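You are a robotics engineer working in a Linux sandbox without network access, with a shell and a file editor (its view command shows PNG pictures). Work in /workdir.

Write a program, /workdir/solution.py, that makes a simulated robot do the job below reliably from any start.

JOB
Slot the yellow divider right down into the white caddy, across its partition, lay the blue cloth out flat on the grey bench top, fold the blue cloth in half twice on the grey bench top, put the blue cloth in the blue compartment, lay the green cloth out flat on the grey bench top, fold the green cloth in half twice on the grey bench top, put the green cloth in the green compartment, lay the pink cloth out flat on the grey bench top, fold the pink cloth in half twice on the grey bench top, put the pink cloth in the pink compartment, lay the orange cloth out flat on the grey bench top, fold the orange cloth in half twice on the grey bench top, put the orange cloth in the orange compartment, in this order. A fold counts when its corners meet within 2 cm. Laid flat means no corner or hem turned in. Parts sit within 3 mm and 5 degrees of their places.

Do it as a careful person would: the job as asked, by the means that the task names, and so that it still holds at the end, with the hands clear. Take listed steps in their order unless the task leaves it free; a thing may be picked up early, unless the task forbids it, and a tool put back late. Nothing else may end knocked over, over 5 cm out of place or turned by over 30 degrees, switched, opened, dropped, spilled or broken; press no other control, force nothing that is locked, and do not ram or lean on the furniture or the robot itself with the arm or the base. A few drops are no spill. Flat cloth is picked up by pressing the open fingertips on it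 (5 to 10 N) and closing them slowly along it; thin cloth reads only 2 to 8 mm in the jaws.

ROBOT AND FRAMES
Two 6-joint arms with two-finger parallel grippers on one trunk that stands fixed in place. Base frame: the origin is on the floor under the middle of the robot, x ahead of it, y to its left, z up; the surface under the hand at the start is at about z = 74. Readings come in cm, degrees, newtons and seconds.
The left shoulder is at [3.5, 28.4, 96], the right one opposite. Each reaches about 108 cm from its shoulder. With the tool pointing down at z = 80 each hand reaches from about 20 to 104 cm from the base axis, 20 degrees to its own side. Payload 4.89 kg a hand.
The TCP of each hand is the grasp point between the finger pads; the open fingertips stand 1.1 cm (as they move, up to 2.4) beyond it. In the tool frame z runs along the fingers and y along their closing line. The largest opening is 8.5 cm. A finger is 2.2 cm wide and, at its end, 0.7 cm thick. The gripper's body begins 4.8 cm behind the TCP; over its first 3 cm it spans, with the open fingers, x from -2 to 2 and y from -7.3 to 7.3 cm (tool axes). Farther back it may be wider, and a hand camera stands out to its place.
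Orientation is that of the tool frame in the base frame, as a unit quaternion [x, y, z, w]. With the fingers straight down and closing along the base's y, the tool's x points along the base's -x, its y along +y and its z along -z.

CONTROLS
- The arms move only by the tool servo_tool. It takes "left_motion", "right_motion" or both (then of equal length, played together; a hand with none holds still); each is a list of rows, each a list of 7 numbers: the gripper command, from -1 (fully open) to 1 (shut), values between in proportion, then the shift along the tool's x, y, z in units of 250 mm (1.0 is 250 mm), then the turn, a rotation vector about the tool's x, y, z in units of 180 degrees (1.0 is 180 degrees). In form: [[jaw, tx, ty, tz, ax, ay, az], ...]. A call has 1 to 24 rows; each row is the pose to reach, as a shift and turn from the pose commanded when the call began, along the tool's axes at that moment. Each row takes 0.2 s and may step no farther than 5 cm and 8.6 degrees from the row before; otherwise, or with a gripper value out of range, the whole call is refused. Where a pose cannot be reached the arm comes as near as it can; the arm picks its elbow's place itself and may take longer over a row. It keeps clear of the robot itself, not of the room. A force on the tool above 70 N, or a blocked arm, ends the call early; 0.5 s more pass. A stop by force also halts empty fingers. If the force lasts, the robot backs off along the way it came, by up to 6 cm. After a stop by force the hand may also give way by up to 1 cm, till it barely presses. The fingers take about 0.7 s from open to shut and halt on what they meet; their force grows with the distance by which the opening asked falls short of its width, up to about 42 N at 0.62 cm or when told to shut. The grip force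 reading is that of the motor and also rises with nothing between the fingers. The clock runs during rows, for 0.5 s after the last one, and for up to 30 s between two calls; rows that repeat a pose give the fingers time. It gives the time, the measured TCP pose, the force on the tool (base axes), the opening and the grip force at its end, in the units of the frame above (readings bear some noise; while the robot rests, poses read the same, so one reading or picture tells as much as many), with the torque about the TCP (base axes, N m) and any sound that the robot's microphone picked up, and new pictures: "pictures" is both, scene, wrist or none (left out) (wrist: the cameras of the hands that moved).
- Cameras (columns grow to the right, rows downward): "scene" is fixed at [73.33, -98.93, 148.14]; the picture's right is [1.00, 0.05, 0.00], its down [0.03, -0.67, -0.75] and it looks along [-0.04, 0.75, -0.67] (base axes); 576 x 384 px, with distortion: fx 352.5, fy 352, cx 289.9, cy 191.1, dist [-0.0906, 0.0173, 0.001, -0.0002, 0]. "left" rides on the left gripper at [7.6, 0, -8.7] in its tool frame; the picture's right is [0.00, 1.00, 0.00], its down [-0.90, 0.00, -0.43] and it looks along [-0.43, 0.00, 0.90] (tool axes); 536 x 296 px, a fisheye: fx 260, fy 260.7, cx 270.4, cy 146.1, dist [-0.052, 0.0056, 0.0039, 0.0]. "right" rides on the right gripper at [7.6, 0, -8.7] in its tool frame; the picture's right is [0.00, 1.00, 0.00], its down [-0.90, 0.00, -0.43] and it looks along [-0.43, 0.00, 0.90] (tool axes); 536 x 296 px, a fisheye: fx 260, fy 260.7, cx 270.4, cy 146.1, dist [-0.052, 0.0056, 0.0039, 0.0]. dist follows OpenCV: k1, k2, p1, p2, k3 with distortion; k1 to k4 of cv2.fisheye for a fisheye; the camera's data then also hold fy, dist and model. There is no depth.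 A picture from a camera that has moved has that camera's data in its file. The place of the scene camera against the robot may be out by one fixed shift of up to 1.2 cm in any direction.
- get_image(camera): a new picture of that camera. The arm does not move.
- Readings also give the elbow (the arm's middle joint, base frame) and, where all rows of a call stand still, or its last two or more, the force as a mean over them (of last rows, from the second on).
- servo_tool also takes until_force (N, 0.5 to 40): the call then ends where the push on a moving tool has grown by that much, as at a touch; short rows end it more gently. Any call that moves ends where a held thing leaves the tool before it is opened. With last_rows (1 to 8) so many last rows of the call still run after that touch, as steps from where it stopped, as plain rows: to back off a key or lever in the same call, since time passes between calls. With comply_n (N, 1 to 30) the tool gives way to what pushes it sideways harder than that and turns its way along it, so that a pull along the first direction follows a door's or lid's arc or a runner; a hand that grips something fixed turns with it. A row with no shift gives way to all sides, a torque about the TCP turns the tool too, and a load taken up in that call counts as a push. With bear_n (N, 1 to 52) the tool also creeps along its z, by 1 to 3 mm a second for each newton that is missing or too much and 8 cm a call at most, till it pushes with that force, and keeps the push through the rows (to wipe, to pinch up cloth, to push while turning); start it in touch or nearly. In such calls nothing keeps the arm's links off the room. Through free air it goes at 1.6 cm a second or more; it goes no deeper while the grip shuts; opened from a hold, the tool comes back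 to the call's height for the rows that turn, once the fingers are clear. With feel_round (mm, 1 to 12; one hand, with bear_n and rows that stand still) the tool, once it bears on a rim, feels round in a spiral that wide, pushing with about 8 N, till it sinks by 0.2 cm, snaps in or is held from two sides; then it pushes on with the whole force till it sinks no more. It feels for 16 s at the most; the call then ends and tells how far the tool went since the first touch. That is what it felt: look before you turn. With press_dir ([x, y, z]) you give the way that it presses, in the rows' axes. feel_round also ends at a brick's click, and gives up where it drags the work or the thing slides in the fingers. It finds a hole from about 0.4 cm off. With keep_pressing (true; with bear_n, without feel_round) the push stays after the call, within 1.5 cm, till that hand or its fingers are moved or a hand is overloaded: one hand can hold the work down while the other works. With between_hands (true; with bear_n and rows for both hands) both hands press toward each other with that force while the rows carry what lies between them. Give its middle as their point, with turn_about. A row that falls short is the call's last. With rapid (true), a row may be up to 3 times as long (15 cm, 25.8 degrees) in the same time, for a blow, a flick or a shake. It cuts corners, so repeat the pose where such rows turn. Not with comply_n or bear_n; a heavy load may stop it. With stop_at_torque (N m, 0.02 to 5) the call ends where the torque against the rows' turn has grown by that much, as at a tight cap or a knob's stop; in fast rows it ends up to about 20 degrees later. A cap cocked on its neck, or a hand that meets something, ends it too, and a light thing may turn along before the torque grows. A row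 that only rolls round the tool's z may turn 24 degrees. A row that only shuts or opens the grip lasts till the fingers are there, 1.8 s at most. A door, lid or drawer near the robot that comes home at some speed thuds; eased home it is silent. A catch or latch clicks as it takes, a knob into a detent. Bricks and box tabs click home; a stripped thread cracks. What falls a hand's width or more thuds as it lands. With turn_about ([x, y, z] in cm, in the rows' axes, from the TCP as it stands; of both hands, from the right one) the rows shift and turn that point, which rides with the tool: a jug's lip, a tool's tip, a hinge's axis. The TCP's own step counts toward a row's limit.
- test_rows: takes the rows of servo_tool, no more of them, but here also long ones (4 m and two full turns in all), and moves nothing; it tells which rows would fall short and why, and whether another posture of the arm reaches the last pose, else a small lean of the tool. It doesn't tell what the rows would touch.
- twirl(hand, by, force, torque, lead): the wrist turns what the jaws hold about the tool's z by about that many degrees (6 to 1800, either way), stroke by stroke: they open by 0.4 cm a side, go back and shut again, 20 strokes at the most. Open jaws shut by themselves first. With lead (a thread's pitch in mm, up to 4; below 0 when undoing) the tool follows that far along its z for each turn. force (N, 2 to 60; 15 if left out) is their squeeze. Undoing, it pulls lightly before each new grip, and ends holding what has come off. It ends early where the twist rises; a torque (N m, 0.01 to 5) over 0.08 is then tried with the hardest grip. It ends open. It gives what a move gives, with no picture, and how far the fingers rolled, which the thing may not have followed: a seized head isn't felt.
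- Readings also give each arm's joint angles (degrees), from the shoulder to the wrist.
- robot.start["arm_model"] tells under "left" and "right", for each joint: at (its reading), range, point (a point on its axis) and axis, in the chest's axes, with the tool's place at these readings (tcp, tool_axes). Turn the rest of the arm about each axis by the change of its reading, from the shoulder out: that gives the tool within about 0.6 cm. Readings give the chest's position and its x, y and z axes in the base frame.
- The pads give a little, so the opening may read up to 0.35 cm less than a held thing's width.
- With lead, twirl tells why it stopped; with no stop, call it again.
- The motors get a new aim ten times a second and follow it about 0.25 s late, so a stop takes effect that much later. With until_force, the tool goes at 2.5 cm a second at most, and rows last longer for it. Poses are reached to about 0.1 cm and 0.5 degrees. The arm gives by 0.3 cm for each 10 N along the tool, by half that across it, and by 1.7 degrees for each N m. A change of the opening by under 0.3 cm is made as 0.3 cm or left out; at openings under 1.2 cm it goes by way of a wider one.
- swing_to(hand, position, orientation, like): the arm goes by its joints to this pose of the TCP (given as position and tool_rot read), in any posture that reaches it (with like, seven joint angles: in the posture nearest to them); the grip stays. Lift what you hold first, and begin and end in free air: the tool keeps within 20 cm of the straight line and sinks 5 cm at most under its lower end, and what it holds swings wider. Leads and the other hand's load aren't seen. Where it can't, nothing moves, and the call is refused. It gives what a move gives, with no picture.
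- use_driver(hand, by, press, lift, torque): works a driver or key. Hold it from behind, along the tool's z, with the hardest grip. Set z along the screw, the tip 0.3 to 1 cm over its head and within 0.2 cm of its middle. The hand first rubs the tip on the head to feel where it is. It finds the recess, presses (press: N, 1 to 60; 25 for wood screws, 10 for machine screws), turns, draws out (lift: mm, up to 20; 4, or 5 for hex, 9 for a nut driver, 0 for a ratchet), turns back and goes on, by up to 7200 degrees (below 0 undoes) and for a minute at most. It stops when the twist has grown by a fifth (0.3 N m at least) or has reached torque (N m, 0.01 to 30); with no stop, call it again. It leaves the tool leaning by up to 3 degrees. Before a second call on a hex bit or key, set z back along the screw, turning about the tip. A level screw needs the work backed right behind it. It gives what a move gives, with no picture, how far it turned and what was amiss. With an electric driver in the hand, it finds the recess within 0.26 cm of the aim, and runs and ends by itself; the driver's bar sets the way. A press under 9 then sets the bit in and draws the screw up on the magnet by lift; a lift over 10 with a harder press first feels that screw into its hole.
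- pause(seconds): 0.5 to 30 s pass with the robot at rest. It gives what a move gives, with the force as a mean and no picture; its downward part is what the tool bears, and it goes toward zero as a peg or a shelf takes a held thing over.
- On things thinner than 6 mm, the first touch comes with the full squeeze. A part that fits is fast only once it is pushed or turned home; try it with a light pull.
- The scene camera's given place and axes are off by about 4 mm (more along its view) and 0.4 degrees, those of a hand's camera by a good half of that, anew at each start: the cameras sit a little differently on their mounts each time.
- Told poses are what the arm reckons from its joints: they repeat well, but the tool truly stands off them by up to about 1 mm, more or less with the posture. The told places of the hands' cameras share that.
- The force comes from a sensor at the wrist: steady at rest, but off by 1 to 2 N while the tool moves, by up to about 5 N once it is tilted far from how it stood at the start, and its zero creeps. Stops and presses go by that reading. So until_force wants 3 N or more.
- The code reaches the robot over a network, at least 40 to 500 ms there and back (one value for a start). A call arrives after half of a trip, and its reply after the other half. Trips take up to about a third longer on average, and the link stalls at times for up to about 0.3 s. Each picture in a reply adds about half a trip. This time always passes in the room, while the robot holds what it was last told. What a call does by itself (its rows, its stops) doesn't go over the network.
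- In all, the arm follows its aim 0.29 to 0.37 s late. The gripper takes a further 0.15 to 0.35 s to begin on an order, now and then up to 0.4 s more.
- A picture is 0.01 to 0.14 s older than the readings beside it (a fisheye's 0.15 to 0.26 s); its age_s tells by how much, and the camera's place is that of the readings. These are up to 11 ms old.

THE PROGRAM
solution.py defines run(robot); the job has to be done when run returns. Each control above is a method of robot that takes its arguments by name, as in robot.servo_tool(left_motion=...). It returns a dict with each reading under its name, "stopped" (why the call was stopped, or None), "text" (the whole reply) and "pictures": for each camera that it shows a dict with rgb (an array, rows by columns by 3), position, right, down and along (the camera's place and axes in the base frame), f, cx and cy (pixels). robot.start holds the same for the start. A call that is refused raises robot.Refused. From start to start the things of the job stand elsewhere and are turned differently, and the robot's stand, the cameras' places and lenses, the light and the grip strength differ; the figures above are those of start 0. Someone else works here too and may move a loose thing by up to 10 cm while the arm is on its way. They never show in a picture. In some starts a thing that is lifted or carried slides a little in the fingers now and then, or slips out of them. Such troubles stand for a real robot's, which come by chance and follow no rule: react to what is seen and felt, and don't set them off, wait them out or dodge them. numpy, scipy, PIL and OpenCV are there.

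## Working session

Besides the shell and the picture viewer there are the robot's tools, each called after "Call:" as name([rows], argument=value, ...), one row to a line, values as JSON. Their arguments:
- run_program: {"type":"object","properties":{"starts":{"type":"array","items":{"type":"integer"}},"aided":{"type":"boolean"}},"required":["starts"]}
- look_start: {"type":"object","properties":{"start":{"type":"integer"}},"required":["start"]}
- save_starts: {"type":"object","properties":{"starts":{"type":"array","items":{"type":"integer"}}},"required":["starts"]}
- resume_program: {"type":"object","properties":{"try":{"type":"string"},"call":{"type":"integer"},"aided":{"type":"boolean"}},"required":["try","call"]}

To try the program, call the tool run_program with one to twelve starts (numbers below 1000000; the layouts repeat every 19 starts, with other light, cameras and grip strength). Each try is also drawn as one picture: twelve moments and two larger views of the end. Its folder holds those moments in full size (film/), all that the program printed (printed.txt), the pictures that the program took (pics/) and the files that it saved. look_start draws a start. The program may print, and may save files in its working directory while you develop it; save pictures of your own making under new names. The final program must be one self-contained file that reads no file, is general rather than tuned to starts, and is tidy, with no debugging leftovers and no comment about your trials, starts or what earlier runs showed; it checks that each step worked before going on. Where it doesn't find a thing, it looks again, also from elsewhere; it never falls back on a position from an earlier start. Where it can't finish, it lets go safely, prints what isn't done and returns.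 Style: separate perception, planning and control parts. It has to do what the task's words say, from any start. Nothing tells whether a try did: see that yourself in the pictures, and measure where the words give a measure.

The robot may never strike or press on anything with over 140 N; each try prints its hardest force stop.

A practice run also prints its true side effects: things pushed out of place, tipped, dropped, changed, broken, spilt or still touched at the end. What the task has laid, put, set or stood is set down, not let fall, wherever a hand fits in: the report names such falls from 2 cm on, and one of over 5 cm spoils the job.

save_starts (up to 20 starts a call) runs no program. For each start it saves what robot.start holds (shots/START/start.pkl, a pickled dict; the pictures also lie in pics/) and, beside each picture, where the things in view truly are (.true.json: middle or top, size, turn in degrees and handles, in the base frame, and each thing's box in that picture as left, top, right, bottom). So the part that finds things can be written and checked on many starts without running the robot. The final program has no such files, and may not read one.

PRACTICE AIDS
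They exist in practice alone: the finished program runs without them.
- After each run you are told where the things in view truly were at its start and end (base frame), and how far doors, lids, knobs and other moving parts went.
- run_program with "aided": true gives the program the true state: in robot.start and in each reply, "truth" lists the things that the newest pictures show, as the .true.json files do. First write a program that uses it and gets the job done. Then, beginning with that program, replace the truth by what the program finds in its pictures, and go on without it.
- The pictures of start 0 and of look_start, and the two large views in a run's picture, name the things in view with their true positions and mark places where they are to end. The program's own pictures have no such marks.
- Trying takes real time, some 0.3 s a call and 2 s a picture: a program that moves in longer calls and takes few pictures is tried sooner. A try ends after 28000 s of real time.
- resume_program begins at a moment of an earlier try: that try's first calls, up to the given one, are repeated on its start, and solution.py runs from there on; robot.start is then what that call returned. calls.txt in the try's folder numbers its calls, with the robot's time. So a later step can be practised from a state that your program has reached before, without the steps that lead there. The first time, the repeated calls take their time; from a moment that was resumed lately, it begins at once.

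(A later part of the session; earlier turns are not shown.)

```bash
cd /workdir && cat src/p4_clothplan.py
```

```text
# ---- handling the divider --------------------------------------------------------------

DIVIDER_GRIP = np.array([-1.9, 0.0, 2.3])  # beside the middle, so that the fingers clear the partition


def divider_grip(divider, opening=0.0):
    return Pose(divider.to_base(DIVIDER_GRIP), divider.yaw, -divider.dip, opening)


def divider_seat(caddy):
    return Placed(caddy.to_base([0, 0, DIVIDER_SIZE[2] / 2]), wrap(caddy.yaw, 180))


def slotting(seat):
    """The hand's poses that work the divider in, weaving so that it finds its way: first the far end into its slot,
    then the near end, then the notch over the partition."""
    rim = CADDY_HEIGHT - CADDY_FLOOR
    along, across, about_end = np.array([[1, 0, 0, 0, 0], [0, 1, 0, 0, 0], [0, 0.5, 0, -np.degrees(1 / DIVIDER_SIZE[0]), 0]])

    def weave(first, last, way, swings):
        return [(x, 0, z, 0, dip) + swing * way for (x, z, dip), swing in zip(np.linspace(first, last, len(swings)), swings)]

    points = [(-0.3, 0, rim + 1.8, 0, 3.5),
              *weave((-0.3, rim + 1.05, 3.5), (-0.3, rim + 0.4, 3.5), across, [0.25, -0.25] * 3),
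              *weave((-0.15, rim + 0.2, 3.5), (0.5, rim - 0.8, 3.5), across, [0.25, -0.25] * 3 + [0.17, -0.12, 0.07, 0]),
              *weave((0.5, rim - 0.8, 3), (0.65, rim - 0.8, -0.3), about_end, 0.6 * np.sin(np.linspace(0, 4 * np.pi, 33))),
              *weave((0.3, rim / 2 + 0.15, 0), (0.3, rim / 2 - 0.6, 0), along, [0.3, -0.3] * 3 + [0]), (0.3, 0, -0.4, 0, 0)]
    return [divider_grip(Placed(seat.to_base(point[:3]), seat.yaw + point[3], point[4])) for point in points]


# ---- handling cloth --------------------------------------------------------------------

IN_JAWS = 1.7  # how much of a pinched cloth is drawn up between the fingers
HEM = 2.3  # how far from its edge a cloth is pinched
FOLDED_DROP = 10.3  # how far a twice folded cloth hangs below the fingertips


@dataclass(frozen=True)
class Track:
    """A straight way over a surface for one hand, or for two side by side."""
    origin: np.ndarray
    way: np.ndarray
    yaws: dict
    sense: float = 0.0  # 1 where the left hand keeps to the left of the way, -1 where the right one does
    span: float = 0.0
    splay: float = 0.0  # how far two hands lean away from each other

    def at(self, along, height, tilt=0.0, opening=0.0):
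        """The hands' poses at a point of the track; with a positive tilt the wrists go ahead."""
        poses = {}
        for hand, yaw in self.yaws.items():
            outward = self.sense * SIDE[hand] * leftward(self.way)
            xy = self.origin[:2] + along * self.way + outward * self.span / 2
            poses[hand] = touching(xy, self.origin[2] + height, yaw, opening, tilt * self.way + self.splay * outward)
        return poses

    def moved(self, middle, by, ahead):
        """The track turned by an angle, with its origin so far ahead of a place."""
        way = direction(heading(self.way) + by)
        return replace(self, origin=middle + ahead * at_height(way, 0), way=way,
                       yaws={hand: yaw + by for hand, yaw in self.yaws.items()})

    def spanning(self, span):
        return replace(self, span=span, splay=float(np.clip(2 * (19 - span), 0, 16)))


@dataclass(frozen=True)
class Laying:
    """How a cloth is taken up, hung from the hands and laid down along a track, up to the track's origin."""
    grips: dict
    track: Track
    free: float  # how far the cloth hangs below the fingertips
    drag: float  # how far its end is drawn over the surface
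    tilt: float
    height: float = 0.3

    def turned(self, way):
        """How a direction in the cloth lies once the cloth has been laid down."""
        hand, grip = next(iter(self.grips.items()))
        return direction(heading(way) + self.track.yaws[hand] - grip.yaw)

    def hanging(self, clearance=2.5):
        return self.track.at(-self.free - self.drag - 2, self.free + clearance)

    def ascent(self, reach):
        lifts = [{hand: pose.raised(share * (self.free + 1.5)).but(opening=0.0) for hand, pose in self.grips.items()}
                 for share in (1, 0.75, 0.5, 0.25)]
        return [next(filter(reach.allows, lifts), lifts[-1]), self.hanging()]

    def descent(self):
        at, free = self.track.at, self.free
        return [at(-free - self.drag, free), at(-free - self.drag / 2, free - 1.5), at(-free, free - 3),
                at(-1.5, 3, self.tilt), at(0, self.height, self.tilt)]

    def retreat(self, opening):
        return self.track.at(0.3 + self.tilt / 12, self.height + 3.6 - self.tilt / 16, self.tilt, opening)

    def landmarks(self, reach):
        return [self.grips, *self.ascent(reach), self.descent()[-1], self.retreat(2.4)]

    def suits(self, reach):
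        stages = [reach.with_rests(stage) for stage in self.landmarks(reach)]
        return reach.allows(*stages) and reach.passes(*stages[1:3])


@dataclass(frozen=True)
class Stowing(Laying):
    """A laying that begins with a clamp on a folded cloth's crease and leads over the caddy's walls."""
    crease: Track = None

    def ascent(self, reach):
        clearance = DIVIDER_SIZE[2] + 3
        return [self.crease.at(-4, self.free), self.crease.at(-4, self.free + clearance), self.hanging(clearance)]

    def descent(self):
        return [self.hanging(), *super().descent()]


@dataclass(frozen=True)
class Stroking:
    """How each hand turns out a piece of hem: one finger holds the cloth at a track's origin, the other pushes on."""
    tracks: list

    def at(self, height, tilt, opening):
        return {hand: pose for track in self.tracks
                for hand, pose in track.at(0.6 * (opening - 1.5), height, tilt, opening).items()}

    def approach(self):
        return [self.at(1.2, 0, 1.5), self.at(0.7, -3.5, 1.5), self.at(0.2, -3.5, 1.5)]

    def push(self):
        return [self.at(0.2, -3.5, opening) for opening in (1.5, *np.linspace(1.5, FULL_OPENING, 10), FULL_OPENING)]

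    def landmarks(self, reach):
        return [self.at(7, 0, 1.5), self.at(0, 0, 1.5), self.at(0, 0, FULL_OPENING)]

    def suits(self, reach):
        return reach.allows(*self.landmarks(reach))


def in_order(options):
    return [plan for _, plan in sorted(options, key=lambda option: option[0])]


def work_spot(room, reach):
    """The place with the most room for the flat cloth where both hands can work on it."""
    xy, cell = room.bench.xy, room.bench.CELL
    steps = np.arange(-20, 20.1, cell)
    margin = np.maximum(abs(steps)[:, None], abs(steps)) - CLOTH_SIDE / 2
    crowding = cv2.filter2D(room.hindrance, -1, np.float32(np.exp(-np.maximum(margin - 1, 0) / 2)))
    cost = crowding * cell ** 2 + 0.04 * norm(xy - [55, 0]) ** 2
    near = norm(xy - [55, 0]) < 30
    for spot in at_height(xy[near][np.argsort(cost[near])[::5]], reach.bench_z):
        track = Track(spot, direction(0), {"left": -90, "right": 90}, 1, 20)
        if reach.allows(track.at(CLOTH_SIDE / 2 + 6, CLOTH_SIDE)):
            return spot
    raise Trouble("there is no room on the bench")


def place_aside(spot, room):
    """A free place behind the work spot."""
    return min((spot + [23, shift, 0] for shift in range(-15, 26, 5)),
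               key=lambda place: room.crowding(rectangle(place, 0, 22, 22)))


def bite(corner, forward, z):
    """Where to pinch beside a corner so as to hold one of its sides level, the way that side runs, and the way in."""
    side = corner.ahead if forward else corner.behind
    inward = leftward(side) if forward else -leftward(side)
    other = corner.behind if forward else corner.ahead
    narrowing = np.clip(HEM * (other @ side) / max(other @ inward, 0.3), -0.5, 2.0)
    return at_height(corner.tip + (2.8 + narrowing) * side + HEM * inward, z), side, inward


def two_hand_spreads(bites, spot, reach, room):
    """The ways to spread a cloth by the hem between two bites, the easiest first."""
    free = CLOTH_SIDE - HEM - IN_JAWS
    options = []
    for sense, flips, lean in itertools.product((1, -1), ((0, 0), (0, 1), (1, 0)), (0, 10, 18)):
        held = dict(zip(HANDS, bites[::sense]))
        chord = held["right"][0] - held["left"][0]
        swing = wrap(heading(chord) + 90)
        yaws = {hand: SIDE[hand] * (180 * flip - 90) for hand, flip in zip(HANDS, flips)}
        track = Track(spot, np.array([sense, 0.0]), yaws, sense).spanning(np.clip(norm(chord) - 1.5, 9, 19))
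        grips = {}
        for hand, (place, side, _) in held.items():
            yaw = yaws[hand] + swing + wrap(heading(side) - heading(SIDE[hand] * chord))
            grips[hand] = touching(place, place[2], yaw, 3.6, -lean * direction(yaw) * (direction(yaw) @ side))
        if abs(swing) < 125 and reach.allows(grips):
            cost = abs(swing) + 60 * sum(flips) + 2 * lean + 15 * sense - 8 * min(reach.gap(grips), 5)
            options += [(cost - 3 * tilt - 8 * drag + 10 * shift,
                         Laying(grips, track.moved(spot + [shift, 0, 0], 0, free - CLOTH_SIDE / 2), free, drag, tilt))
                        for tilt, drag, shift in itertools.product((40, 25, 10), (7, 4), (0, 3))]
    return in_order(options)


def one_hand_spreads(bites, spot, reach, room):
    """The ways to hang a cloth from one of some bites and lay it down again, the easiest first."""
    half = CLOTH_SIDE / np.sqrt(2)
    free = 2 * half - HEM - IN_JAWS - 1
    beds = [(spot + [0, shift, 0], bearing) for bearing in (-115, -90, -65, 65, 90, 115) for shift in (-5, 0, 5, 10)]
    costs = [room.crowding(rectangle(middle, bearing, 2 * half + 12, 20)) + norm(middle - spot) + abs(abs(bearing) - 90) / 6
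             for middle, bearing in beds]
    options = []
    for hand, (place, side, inward), lean, facing in itertools.product(HANDS, bites, (0, 15, -15), (1, -1)):
        yaw = wrap(heading(facing * side), about=reach.bearing(hand, place))
        grips = {hand: touching(place, place[2], yaw, 3.6, lean * direction(yaw))}
        if reach.allows(grips, {hand: grips[hand].raised(7)}):
            for cost, (middle, bearing) in zip(costs, beds):
                by = wrap(yaw + bearing - heading(inward), about=reach.bearing(hand, middle)) - yaw
                track = Track(middle, inward, {hand: yaw}).moved(middle, by, free - half)
                options.append((cost + abs(by) / 15 + abs(lean), Laying(grips, track, free, 4, 30)))
    return in_order(options)


def pair_promise(cloth, first, second, laid):
    """How likely two corners, anticlockwise in this order, are the two ends of a hem that isn't turned in."""
    chord = second.tip - first.tip
    run = (second.place - first.place) % cloth.perimeter
    bends = [abs(wrap(heading(way) - heading(chord))) for way in (first.ahead, -second.behind)]
    doubt = ((max(norm(chord) - CLOTH_SIDE - 0.5, 0) / 1.5) ** 2 + (max(run - CLOTH_SIDE - 1, 0) / 7) ** 2
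             + (max(CLOTH_SIDE - 3 - run, 0) / 3.5) ** 2 + (max(max(bends) - 45, 0) / 30) ** 2)
    if cloth.opened > 0.72:
        doubt += 2 * np.clip(CLOTH_SIDE - 0.8 - norm(chord), 0, 2) + 2 * (1 - cross(unit(chord), laid))
    return np.sqrt(first.promise * second.promise) * (np.exp(-doubt / 2) + 0.02) * (13 < norm(chord) < 33)


def spreads(cloth, spot, reach, room, shunned, laid, most_hands):
    """The ways to open a cloth out, the most promising first.

    They keep off the shunned places. 'laid' is the way that the cloth was last laid down, or zero.
    """
    hull = cv2.convexHull(np.float32(cloth.outline))[:, 0]
    corners, lifted = [], laid.any()
    for corner in cloth.corners():
        promise = corner.promise + (0.15 if lifted else 0.02) * corner.pointed * (depth_inside(hull, corner.tip) < 1)
        promise *= 0.2 ** sum(norm(corner.tip - place) < 5 for place in shunned)
        corners.append(replace(corner, promise=promise / (1 + room.crowding(rectangle(corner.tip, 0, 5, 5)) / 4)))
    choices = [(-corner.promise * (0.03 if lifted else 0.2) * min(norm(corner.tip - cloth.middle) / 14, 1.2),
                (one_hand_spreads, corner, corner)) for corner in corners]
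    if most_hands == 2:
        choices += [(-pair_promise(cloth, *pair, laid), (two_hand_spreads, *pair))
                    for pair in itertools.permutations(corners, 2)]
    for planner, first, second in in_order(choice for choice in choices if choice[0] < 0):
        bites = bite(first, True, reach.bench_z), bite(second, False, reach.bench_z)
        if all(room.fingers_fit(place) for place, _, _ in bites):
            plans = (plan for plan in planner(bites, spot, reach, room) if plan.suits(reach))
            yield from itertools.compress(plans, (rank in (0, 1, 3, 6, 10, 15) for rank in range(16)))


def hems_to_stroke(cloth, laid, stroked):
    """The near and the far hem, as far as they are worth stroking out; the one that was held last comes first."""
    options = []
    for hem in cloth.hems():
        times = sum(hem.outward @ way > 0.7 for way in stroked)
        need = max(hem.nicks + hem.short * (1 if hem.outward @ laid > 0 else 0.7))
        if abs(hem.outward[0]) > 0.7 and times < 2 and len(stroked) < 3 and (need > 0.6 or not stroked):
            options.append((0.5 * times - need if stroked else -hem.outward @ laid, hem))
    return in_order(options)


def strokings(hem, z):
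    """The ways to stroke out both ends of a hem; where a corner is missing, the stroke turns toward it."""
    for share in (1, 0):
        tracks = []
        for hand, k in zip(HANDS, np.argsort(-hem.ends[:, 1])):
            inward = unit(hem.ends[1 - k] - hem.ends[k])
            fan = share * np.clip((hem.nicks[k] - 0.4) / (hem.short[k] + 0.5), 0, 0.8)
            way = unit(hem.outward - fan * inward)
            back = np.clip(hem.short[k] + 2 * hem.nicks[k] + 1 + fan, 4.6 + fan, 9)
            origin = hem.ends[k] + 2.1 * (1 - fan) * inward - back * way
            tracks.append(Track(at_height(origin, z), way, {hand: wrap(heading(way) + 90, 180, -90 * SIDE[hand])}))
        yield Stroking(tracks)


def midlines(frame, z, inset):
    """The tracks that put both hands on a midline of a frame, with their cameras outward."""
    middles = (frame + np.roll(frame, -1, 0)) / 2 - frame.mean(0)
    for to_left, sense in itertools.product(middles, (1, -1)):
        swing = wrap(heading(to_left) - 90)
        if abs(swing) < 100:
            yield Track(at_height(frame.mean(0), z), -sense * leftward(unit(to_left)),
                        {hand: swing - 90 * SIDE[hand] for hand in HANDS}, sense, 2 * (norm(to_left) - inset)), swing


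def first_folds(cloth, spot, room, laid):
    """The ways to lift the flat cloth by its midline and lay it down doubled, turned to suit the second fold.

    The half that ends up underneath loses length in the bend, so the pinch lies a little behind the midline.
    """
    free = CLOTH_SIDE / 2 - IN_JAWS
    options = []
    for (line, swing), across, tilt, shift in itertools.product(
            midlines(cloth.frame, spot[2], 1.9), (-75, -60, -45, 45, 60, 75), (35, 20, 5), (0, -5, 5)):
        middle = spot + [0, shift, 0]
        track = line.moved(middle, across - swing, free + 0.7 - CLOTH_SIDE / 4)
        bed = rectangle(middle[:2] - 2 * track.way, heading(track.way), 22, CLOTH_SIDE + 4)
        cost = (abs(swing) + abs(across - swing) / 4 + abs(abs(across) - 65) - 2 * tilt + 60 * (line.way @ laid)
                + abs(shift) + room.crowding(bed))
        options.append((cost, Laying(line.at(-0.3, 0, 0, 3.4), track, free, 8, tilt, 1.6)))
    return in_order(options)


def second_folds(cloth, spot):
    """The ways to lift the doubled cloth by its short midline and lay it down doubled again."""
    options = []
    for (line, swing), splay in itertools.product(midlines(cloth.frame, spot[2], 2.1), (6, 9, 12, 16, 20)):
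        if line.span < CLOTH_SIDE / 2:
            line = replace(line, splay=splay)
            track = line.moved(spot, -swing, FOLDED_DROP + 0.7 - CLOTH_SIDE / 4)
            cost = 5 * splay + abs(swing) + 5 * line.sense * np.sign(spot[0] - 48)
            options.append((cost, Laying(line.at(0, 0.3, 0, 5.3), track, FOLDED_DROP, 8, 0, 0.7)))
    return in_order(options)


def stowings(cloth, laid, open_corner, goal, reach):
    """The ways to take a folded cloth by its crease, which lies the way it was laid, and lay it down about a goal."""
    middles = (cloth.frame + np.roll(cloth.frame, -1, 0)) / 2
    rear, front = middles[np.argmin(middles @ laid)], middles[np.argmax(middles @ laid)]
    way = unit(front - rear)
    place = at_height(rear + FOLDED_DROP * way, reach.bench_z)
    options = []
    for hand, quarter, side in itertools.product(HANDS, (90, -90), (0, 90, 180, 270)):
        yaw = wrap(heading(way) + quarter, about=reach.bearing(hand, place))
        crease = Track(place, way, {hand: yaw})
        by = wrap(goal.yaw + side + quarter, about=reach.bearing(hand, goal.position)) - yaw
        aside = leftward(direction(heading(way) + by)) * cross(way, open_corner)
        track = crease.moved(goal.position + at_height(aside, 0), by, FOLDED_DROP - 6)
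        options.append((abs(by) + abs(yaw) / 4 + norm(goal.position - reach.base[hand]),
                        Stowing(crease.at(2, 0.2, 5, 4.5), track, FOLDED_DROP, 4.5, 0, 1.0, crease)))
    return in_order(options)
```

```bash
cd /workdir && cat src/p6_hands.py src/p7_job.py
```

```text
class Hands:
    """What the hands do over the bench."""

    def __init__(self, arms, reach):
        self.arms, self.reach = arms, reach

    def route(self, *stages):
        """The way to the first of some stages and on through the others; a hand that has no part in them rests."""
        now = self.arms.poses()
        route = self.reach.route(now, stages[0]) + [self.reach.with_rests(stage, now) for stage in stages[1:]]
        moving = [hand for hand in HANDS
                  if hand in stages[0] or not all(self.arms.is_at(hand, stage[hand]) for stage in route)]
        return [{hand: stage[hand] for hand in moving} for stage in route]

    def travel(self, *stages):
        self.arms.follow(self.route(*stages))

    def choose(self, plans):
        """The first of some plans that the arms can carry out."""
        for plan in itertools.islice((plan for plan in plans if plan.suits(self.reach)), 40):
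            if self.arms.can_follow(self.route(*plan.landmarks(self.reach))):
                return plan
        raise Trouble("the arms cannot get at it")

    def lifts(self, hands, *heights):
        return [{hand: now.raised(height) for hand, now in self.arms.poses(hands).items()} for height in heights]

    def holding(self, least=0.02):
        return [hand for hand in HANDS if self.arms.opening[hand] == 0 and self.arms.width(hand) > least]

    def check_hold(self, hands, least=0.02):
        if len(self.holding(least)) < len(hands):
            raise Trouble("the fingers hold nothing")

    def feel(self, hand, point, yaw, above=1.2, press=4):
        """Presses the shut fingertips on a surface at about a point. Gives the surface's height."""
        pose = touching(point, point[2], yaw)
        self.travel({hand: pose.raised(above)})
        self.arms.move([{hand: pose.raised(-1.0)}], step=0.25, until_force=press)
        self.arms.move(self.lifts([hand], 0, 0, 0), bear_n=press)
        return self.arms.pose(hand).tips[2]

    # ---- the divider ----

    def take(self, hand, grip):
        self.arms.follow([{hand: grip}], step=0.5, until_force=8)
        self.arms.shut([hand])
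        self.check_hold([hand])

    def carry(self, hand, goal):
        """Lifts what a hand holds straight up to a goal's height, and takes it there."""
        self.arms.follow([{hand: self.arms.pose(hand).at(z=goal.position[2])}, {hand: goal}, {hand: goal}], step=2)
        self.check_hold([hand])

    def slot(self, hand, seat):
        """Works the held divider down toward its seat. Gives how far above it the divider has stopped."""
        self.arms.move([{hand: pose} for pose in slotting(seat)], step=0.3, until_force=18)
        self.check_hold([hand])
        return self.arms.pose(hand).position[2] - divider_grip(seat).position[2]

    def put_back(self, hand, grip):
        self.carry(hand, grip.raised(7))
        self.arms.move([{hand: grip}], step=0.4, until_force=8)

    # ---- cloth ----

    def pinch(self, poses):
        """Presses the open fingertips on cloth, shuts them along it and lifts a little."""
        self.travel(*({hand: pose.raised(height) for hand, pose in poses.items()} for height in (0.9, 0.4, 0.18)))
        self.arms.shut(poses, rows=int(1.4 * max(pose.opening for pose in poses.values()) + 0.6), bear_n=7)
        self.arms.move(self.lifts(poses, 0.25, 0.3, 0.35, 0.5, 3))
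        self.check_hold(poses, 0.12)

    def lay(self, plan, opening=2.4):
        """Lays the hanging cloth down and lets go of it."""
        self.check_hold(plan.grips)
        self.arms.follow(plan.descent(), step=2.7)
        self.arms.open(plan.grips, opening)
        self.arms.move([plan.retreat(opening)], step=2)

    def spread(self, plan):
        """Lifts a cloth till it hangs free, and lays it down along the plan's track."""
        self.pinch(plan.grips)
        self.arms.follow(plan.ascent(self.reach), step=4)
        self.lay(self.stretch(plan) if len(plan.grips) == 2 else plan, 1.5)

    def stretch(self, plan):
        """Draws the hands apart till the cloth between them is just taut. Gives the plan for that span."""
        widest = replace(plan, track=plan.track.spanning(1.3 * CLOTH_SIDE))
        self.arms.move([widest.hanging()], step=0.2, until_force=3)
        left, right = self.arms.poses().values()
        return replace(plan, track=plan.track.spanning(norm(left.tips - right.tips) - 0.4))

    def stroke(self, plan):
        self.travel(*plan.approach())
        self.arms.follow(plan.push(), bear_n=5)

    def fold(self, plan):
        self.pinch(plan.grips)
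        self.arms.follow(plan.ascent(self.reach), step=2.7)
        self.lay(plan)

    def clamp(self, crease):
        """Takes a folded cloth by its crease: one finger stands on the cloth, the other scrapes the crease up to it.

        Jaws that stay wide hold a hollow loop, which the inner layers would slide out of; they grip again, tilted.
        """
        self.travel(*(crease.at(2.25, height, 5, 4.5) for height in (1.5, 0.6, 0.2)))
        openings = 4.5, 4.5, *np.linspace(4.5, LEAST_OPENING, 7)
        self.arms.move([crease.at(opening / 2, 0.2, 5, opening) for opening in openings], bear_n=5)
        for tilt, next_tilt in ((5, 32), (32, -25), (-25, 15), (15, None)):
            self.arms.move([crease.at(0.3, 0.2, tilt)] * 3)
            self.arms.move([crease.at(0.3, 0.4, tilt), crease.at(0, 1.5, tilt)])
            if next_tilt is None or not self.holding(0.62):
                break
            self.arms.move([crease.at(0.3, 0.3, tilt)])
            self.arms.open(crease.yaws, 2.4)
            self.arms.move([crease.at(0.3, 0.25, next_tilt, opening) for opening in (2.4, 1.9, LEAST_OPENING)])
        self.check_hold(crease.yaws, 0.12)

    def let_go(self, spot):
        """Opens and clears the hands. A cloth that hangs from them is first laid down about a spot."""
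        held = self.arms.poses(self.holding())
        if any(pose.tips[2] > spot[2] + 5 for pose in held.values()):
            shift = spot - np.mean([pose.tips for pose in held.values()], 0)
            stages = [{hand: self.reach.drawn_in(hand, pose.but(position=pose.position + by)) for hand, pose in held.items()}
                      for by in (at_height(shift, 0) - [7, 0, 0], shift + [7, 0, 2])]
            self.arms.move(self.route(*stages), step=2.7)
        self.arms.open(HANDS, 3.0)
        self.arms.move([{hand: self.reach.drawn_in(hand, now.raised(8)) for hand, now in self.arms.poses().items()}])


class Lookout:
    """Takes the hands' cameras to where they are needed, and keeps what they have shown."""

    def __init__(self, hands):
        self.hands, self.arms, self.reach = hands, hands.arms, hands.reach
        self.bench = BenchMap()
        self.caddy = None
        self.bare_labels = set(CLOTHS)
        self.hand = "right"  # the leading hand, which is the one on the caddy's side

    @property
    def z(self):
        return self.reach.bench_z

    def look_from(self, hand, pose):
        pose = self.reach.drawn_in(hand, pose)
        self.arms.move(self.hands.route({hand: pose}, {hand: pose}))
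        return self.arms.look(hand)

    def look_down(self, xy, height):
        """Takes a picture from over a place, with the leading hand where it can get there."""
        options = {hand: self.reach.lookout(hand, xy, self.z + height, self.arms.pose(hand).yaw) for hand in HANDS}
        hand = min(HANDS, key=lambda hand: options[hand][0] + 5 * (hand != self.hand))
        view = self.look_from(hand, options[hand][1] or self.reach.rest(hand))
        if self.caddy:
            self.bench.update(view, self.z)
        return view

    def search(self, name, spot, first_views):
        """Gives what 'spot' finds in the first picture that shows it, looking over the whole bench if need be."""
        further = (self.look_down(xy, 50) for xy in ((60, -40), (75, -15), (45, -15), (45, 25), (75, 25)))
        for view in itertools.chain(first_views, further):
            found = spot(view)
            if found:
                return found, view
        raise Trouble(f"the {name} is nowhere to be seen")

    def note_caddy(self, caddy):
        self.caddy = caddy
        self.bench.solids["caddy"] = rectangle(caddy.position, caddy.yaw, CADDY_SIDE + 2, CADDY_SIDE + 2)

    def see_caddy(self):
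        caddy, view = self.search("caddy", lambda view: spot_caddy(view, self.z),
                                  [self.look_down(self.caddy.position[:2], 42)])
        if self.bare_labels:
            self.note_caddy(measure_caddy([view], caddy, self.bare_labels)[0])
        elif norm(caddy.position - self.caddy.position) > 1.5:
            self.note_caddy(caddy)
        return view

    def survey(self):
        """Finds the caddy, and from it the bench's height and the true place of the leading hand's camera."""
        self.note_caddy(self.search("caddy", lambda view: spot_caddy(view, self.z), [self.arms.look("scene")])[0])
        self.hand = min(HANDS, key=lambda hand: norm(self.caddy.position - self.reach.base[hand]))
        views, side = [self.see_caddy()], SIDE[self.hand]
        for inward, height, yaw, lean in ((8, 32, 90, -22), (0, 20, 0, -18), (-4, 30, -90, -22), (34, 30, -90, 8)):
            place = self.caddy.position[:2] - [0, side * inward]
            views.append(self.look_from(self.hand, viewpoint(place, self.z + height, -side * yaw, lean)))
        caddy, _ = measure_caddy(views, self.caddy, calibrate=True, height_leeway=5)
        floor = self.hands.feel(self.hand, caddy.to_base([*LABELS["blue"], 0]), 0.0)
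        caddy, self.arms.mount_error[self.hand] = measure_caddy(
            views, Placed(at_height(caddy.position, floor), caddy.yaw), calibrate=True)
        self.note_caddy(caddy)
        self.reach.bench_z = floor - CADDY_FLOOR
        return views

    def see_divider(self):
        """Measures the caddy, and the divider in its stand."""
        views = self.survey()
        divider, _ = self.search("upright divider", lambda view: spot_divider(view, self.z + 5.8), views)
        divider = measure_divider(views, replace(divider, yaw=wrap(divider.yaw, 180)))
        self.bench.solids["stand"] = rectangle(divider.position, divider.yaw, *STAND_SIZE)
        return divider

    def see_cloth(self, colour, height, thickness, near=None):
        """Looks at a cloth, from elsewhere if need be, till its whole outline shows. None if it isn't on the bench."""
        elsewhere = [(55, 0), (75, 25), (75, -25), (50, 35)]
        cloth = None
        for _ in range(7):
            near = self.bench.place_of(colour) if near is None else near
            if near is None and not elsewhere:
                break
            near = elsewhere.pop(0) if near is None else near
            cloth = find_cloth(self.look_down(near, height), colour, self.z + thickness, near, self.bench.solids["caddy"])
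            if cloth and cloth.whole:
                break
            near, height = cloth and cloth.middle, min(height + 5, 55)
        return cloth


# ======================================================================================
# The job
# ======================================================================================

class Step:
    def __init__(self, lookout):
        self.lookout, self.hands, self.arms, self.reach = lookout, lookout.hands, lookout.arms, lookout.reach


class DividerStep(Step):
    """Takes the divider from its stand and slots it into the caddy."""

    name = "slotting the divider into the caddy"

    def do(self):
        divider = None
        for _ in range(5):
            try:
                self.carry_in(divider or self.lookout.see_divider())
            except Trouble as trouble:
                print(f"The divider needs another go: {trouble}.")
            divider = self.feel_in_slot() if self.lookout.caddy else None
            if divider and abs(divider_seat(self.lookout.caddy).to_own(divider.to_base(DIVIDER_ENDS))[:, 2]).max() < 0.3:
                return
        raise Trouble("the divider would not go home")

    def holds(self, view):
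        return divider_in_place(view, divider_seat(self.lookout.caddy))

    def carry_in(self, divider):
        """Carries the divider into its slot, or back to where it stood if it doesn't go in."""
        hand, caddy = self.lookout.hand, self.lookout.caddy
        if not divider_in_place(self.lookout.look_from(hand, divider_grip(divider, 3.0).raised(4)), divider):
            raise Trouble("it has been moved")
        try:
            self.hands.take(hand, divider_grip(divider, 3.0))
            self.hands.carry(hand, slotting(divider_seat(caddy))[0])
            view = self.arms.look(hand)
            if sum(label_in_place(view, caddy, colour) for colour in CLOTHS) < 2:
                raise Trouble("the caddy has been moved")
            if self.hands.slot(hand, divider_seat(caddy)) > 0.6:
                raise Trouble("it has not found its slot")
        except Trouble:
            if self.hands.holding():
                self.hands.put_back(hand, divider_grip(divider))
            raise
        finally:
            self.arms.open([hand], 3.0)

    def feel_in_slot(self):
        """The divider's pose, from a press on either end, if it stands in its slot. Otherwise None."""
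        if not self.holds(self.lookout.see_caddy()):
            return None
        hand, seat = self.lookout.hand, divider_seat(self.lookout.caddy)
        tops = seat.to_base(DIVIDER_ENDS + [0, 0, DIVIDER_SIZE[2] / 2])
        near, far = (self.hands.feel(hand, top, seat.yaw - 90 * SIDE[hand], CADDY_HEIGHT + 0.5) - top[2] for top in tops)
        return Placed(seat.to_base([0, 0, (near + far) / 2]), seat.yaw, heading([norm(tops[1] - tops[0]), near - far]))


class ClothStep(Step):
    """Lays a cloth out, folds it twice and puts it away. Where a part of that turns out badly, it starts afresh."""

    MOST_ATTEMPTS, MOST_MOVES = 7, 45
    PATIENCE = 4  # after so many fruitless spreads with two hands the cloth is hung from one corner

    def __init__(self, lookout, colour):
        super().__init__(lookout)
        self.colour = colour
        self.name = f"laying out, folding and putting away the {colour} cloth"
        self.moves = iter(range(self.MOST_MOVES))
        self.patience = self.PATIENCE
        self.clearings = 3  # how often another cloth may yet be laid aside
        self.leeway = 0.0  # how much of the checks' safety margin is given up
        self.near = None  # where the cloth was last laid down
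        self.laid = np.zeros(2)  # the way that it was laid down
        self.shunned = []  # the places where pinching it is of no use
        self.stroked = []  # the hems that have been stroked out since

    def do(self):
        for attempt in range(self.MOST_ATTEMPTS):
            self.leeway = 0.07 * attempt
            try:
                return self.stow(*self.fold_again(self.fold(self.lay_flat())))
            except Trouble as trouble:
                self.recover(trouble)
        raise Trouble(f"the {self.colour} cloth went wrong time after time")

    def holds(self, view):
        return label_covered(view, self.lookout.caddy, self.colour)

    def recover(self, trouble):
        print(f"The {self.colour} cloth needs another go: {trouble}.")
        self.hands.let_go(self.spot())

    def room(self):
        return Room(self.lookout.bench, self.colour)

    def spot(self):
        return work_spot(self.room(), self.reach)

    def note_laid(self, spot, plan):
        self.lookout.bench.forget(self.colour)
        self.near, self.laid, self.shunned, self.stroked = spot[:2], plan.track.way, [], []

    def see(self, height, thickness):
        cloth = self.lookout.see_cloth(self.colour, height, thickness, self.near)
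        if cloth is None:
            raise Trouble("it is not on the bench")
        return cloth

    # ---- laying out ----

    def lay_flat(self):
        """Spreads and smooths the cloth till nothing is turned in. Gives the flat cloth."""
        limit = -0.05
        for _ in self.moves:
            try:
                cloth = self.lookout.see_cloth(self.colour, 38 if self.near is None else 48, 0.15, self.near)
                if cloth is None:
                    self.take_out()
                    continue
                if cloth.opened > 0.8 or cloth.opened > 0.66 and cloth.dent() < 2.5:
                    limit, self.patience = min(limit + 0.04, 0.4), self.PATIENCE
                    if cloth.unevenness() > (limit if self.stroked else -0.25) and self.stroke(cloth):
                        continue
                    if cloth.unevenness() <= limit:
                        return cloth
                if not self.make_room():
                    self.spread(cloth, self.spot())
            except Trouble as trouble:
                self.recover(trouble)
        raise Trouble("it would not lie flat")

    def spread(self, cloth, spot):
        most_hands = 2 if self.patience > 0 else 1
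        plan = self.hands.choose(spreads(cloth, spot, self.reach, self.room(), self.shunned, self.laid, most_hands))
        try:
            self.hands.spread(plan)
        except Trouble:
            missed = [hand for hand in plan.grips if hand not in self.hands.holding(0.12)]
            self.shunned += [plan.grips[hand].xy for hand in missed or plan.grips]
            raise
        self.patience = self.patience - 1 if len(plan.grips) == 2 else self.PATIENCE
        self.note_laid(spot, plan)

    def stroke(self, cloth):
        """Strokes out the hem that needs it most. Gives whether there was one to be tried."""
        hems = hems_to_stroke(cloth, self.laid, self.stroked)
        if hems:
            self.stroked.append(hems[0].outward)
            self.hands.stroke(self.hands.choose(strokings(hems[0], self.reach.bench_z)))
        return bool(hems)

    def make_room(self):
        """Lays another cloth aside if it lies where this one is to be laid out. Gives whether there was one."""
        spot = self.spot()
        others = set(self.lookout.bench.cloths_in(rectangle(spot, 0, CLOTH_SIDE, CLOTH_SIDE))) - {self.colour}
        if not others or self.clearings == 0:
            return False
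        self.clearings -= 1
        other = ClothStep(self.lookout, min(others))
        cloth, room = other.see(42, 0.15), other.room()
        plan = self.hands.choose(spreads(cloth, spot, self.reach, room, [], other.laid, 1))
        self.hands.pinch(plan.grips)
        self.arms.follow(plan.ascent(self.reach)[:1], step=4)
        self.hands.let_go(place_aside(spot, room))
        self.lookout.look_down(spot[:2] + [15, 0], 48)
        return True

    def take_out(self):
        """Takes the cloth out of the caddy and lays it on the bench."""
        view, spot = self.lookout.see_caddy(), self.spot()
        caddy = self.lookout.caddy
        for place in places_in_caddy(view, caddy, self.colour):
            if all(norm(place[:2] - tried) > 2 for tried in self.shunned):
                self.shunned.append(place[:2])
                bites = [(place, direction(caddy.yaw + by), direction(caddy.yaw + by + 90)) for by in (0, 90)]
                plan = self.hands.choose(one_hand_spreads(bites, spot, self.reach, self.room()))
                self.hands.spread(plan)
                self.lookout.bare_labels.add(self.colour)
                return self.note_laid(spot, plan)
        raise Trouble("it is nowhere to be seen")

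    # ---- folding and putting away ----

    def fold(self, flat):
        spot = self.spot()
        plan = self.hands.choose(first_folds(flat, spot, self.room(), self.laid))
        self.hands.fold(plan)
        self.note_laid(spot, plan)
        cloth = self.see(42, 0.4)
        self.shunned = [corner for corner in cloth.frame if (corner - cloth.middle) @ self.laid > 0]
        if cloth.first_fold_error(self.laid) > self.leeway:
            raise Trouble("the corners of the first fold don't meet")
        return cloth

    def fold_again(self, doubled):
        """Gives the folded cloth and the direction of the corner where its four own corners lie."""
        spot = self.spot()
        plan = self.hands.choose(second_folds(doubled, spot))
        self.hands.fold(plan)
        open_corner = -unit(plan.turned(self.laid) + plan.track.way)
        self.note_laid(spot, plan)
        cloth = self.see(30, 0.7)
        self.shunned = [corner for corner in cloth.frame if unit(corner - cloth.middle) @ open_corner < 0.7]
        self.patience = 0
        if cloth.second_fold_error(open_corner) > self.leeway:
            raise Trouble("the corners of the second fold don't meet")
        return cloth, open_corner

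    def stow(self, cloth, open_corner):
        caddy = self.lookout.caddy
        goal = Placed(caddy.to_base([*LABELS[self.colour], 0]), caddy.yaw)
        plan = self.hands.choose(stowings(cloth, self.laid, open_corner, goal, self.reach))
        self.hands.clamp(plan.crease)
        self.arms.follow(plan.ascent(self.reach), step=2.7)
        if not label_in_place(self.arms.look(*plan.grips), caddy, self.colour):
            self.hands.let_go(self.spot())
            self.lookout.see_caddy()
            raise Trouble("the caddy has been moved")
        self.hands.lay(plan)
        self.lookout.bench.forget(self.colour)
        self.lookout.bare_labels.discard(self.colour)
        view = self.lookout.look_down(goal.position[:2], 30)
        if stowing_error(view, caddy, self.colour, plan.turned(open_corner)) > 2 * self.leeway:
            self.take_out()
            raise Trouble("it did not stay folded in its compartment")


def run(robot):
    lookout = Lookout(Hands(Arms(robot), Reach(robot.start)))
    steps = [DividerStep(lookout)] + [ClothStep(lookout, colour) for colour in CLOTHS]
    done = []
    try:
        for step in steps:
            step.do()
            done.append(step)
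        view = lookout.see_caddy()
        done = [step for step in steps if step.holds(view)]
    except Trouble as trouble:
        print(f"Giving up: {trouble}.")
    with contextlib.suppress(Trouble):
        lookout.hands.travel(lookout.reach.with_rests({}, lookout.arms.poses()))
    undone = [step.name for step in steps if step not in done]
    print("Not done: " + "; ".join(undone) + "." if undone else "The job is done.")
```

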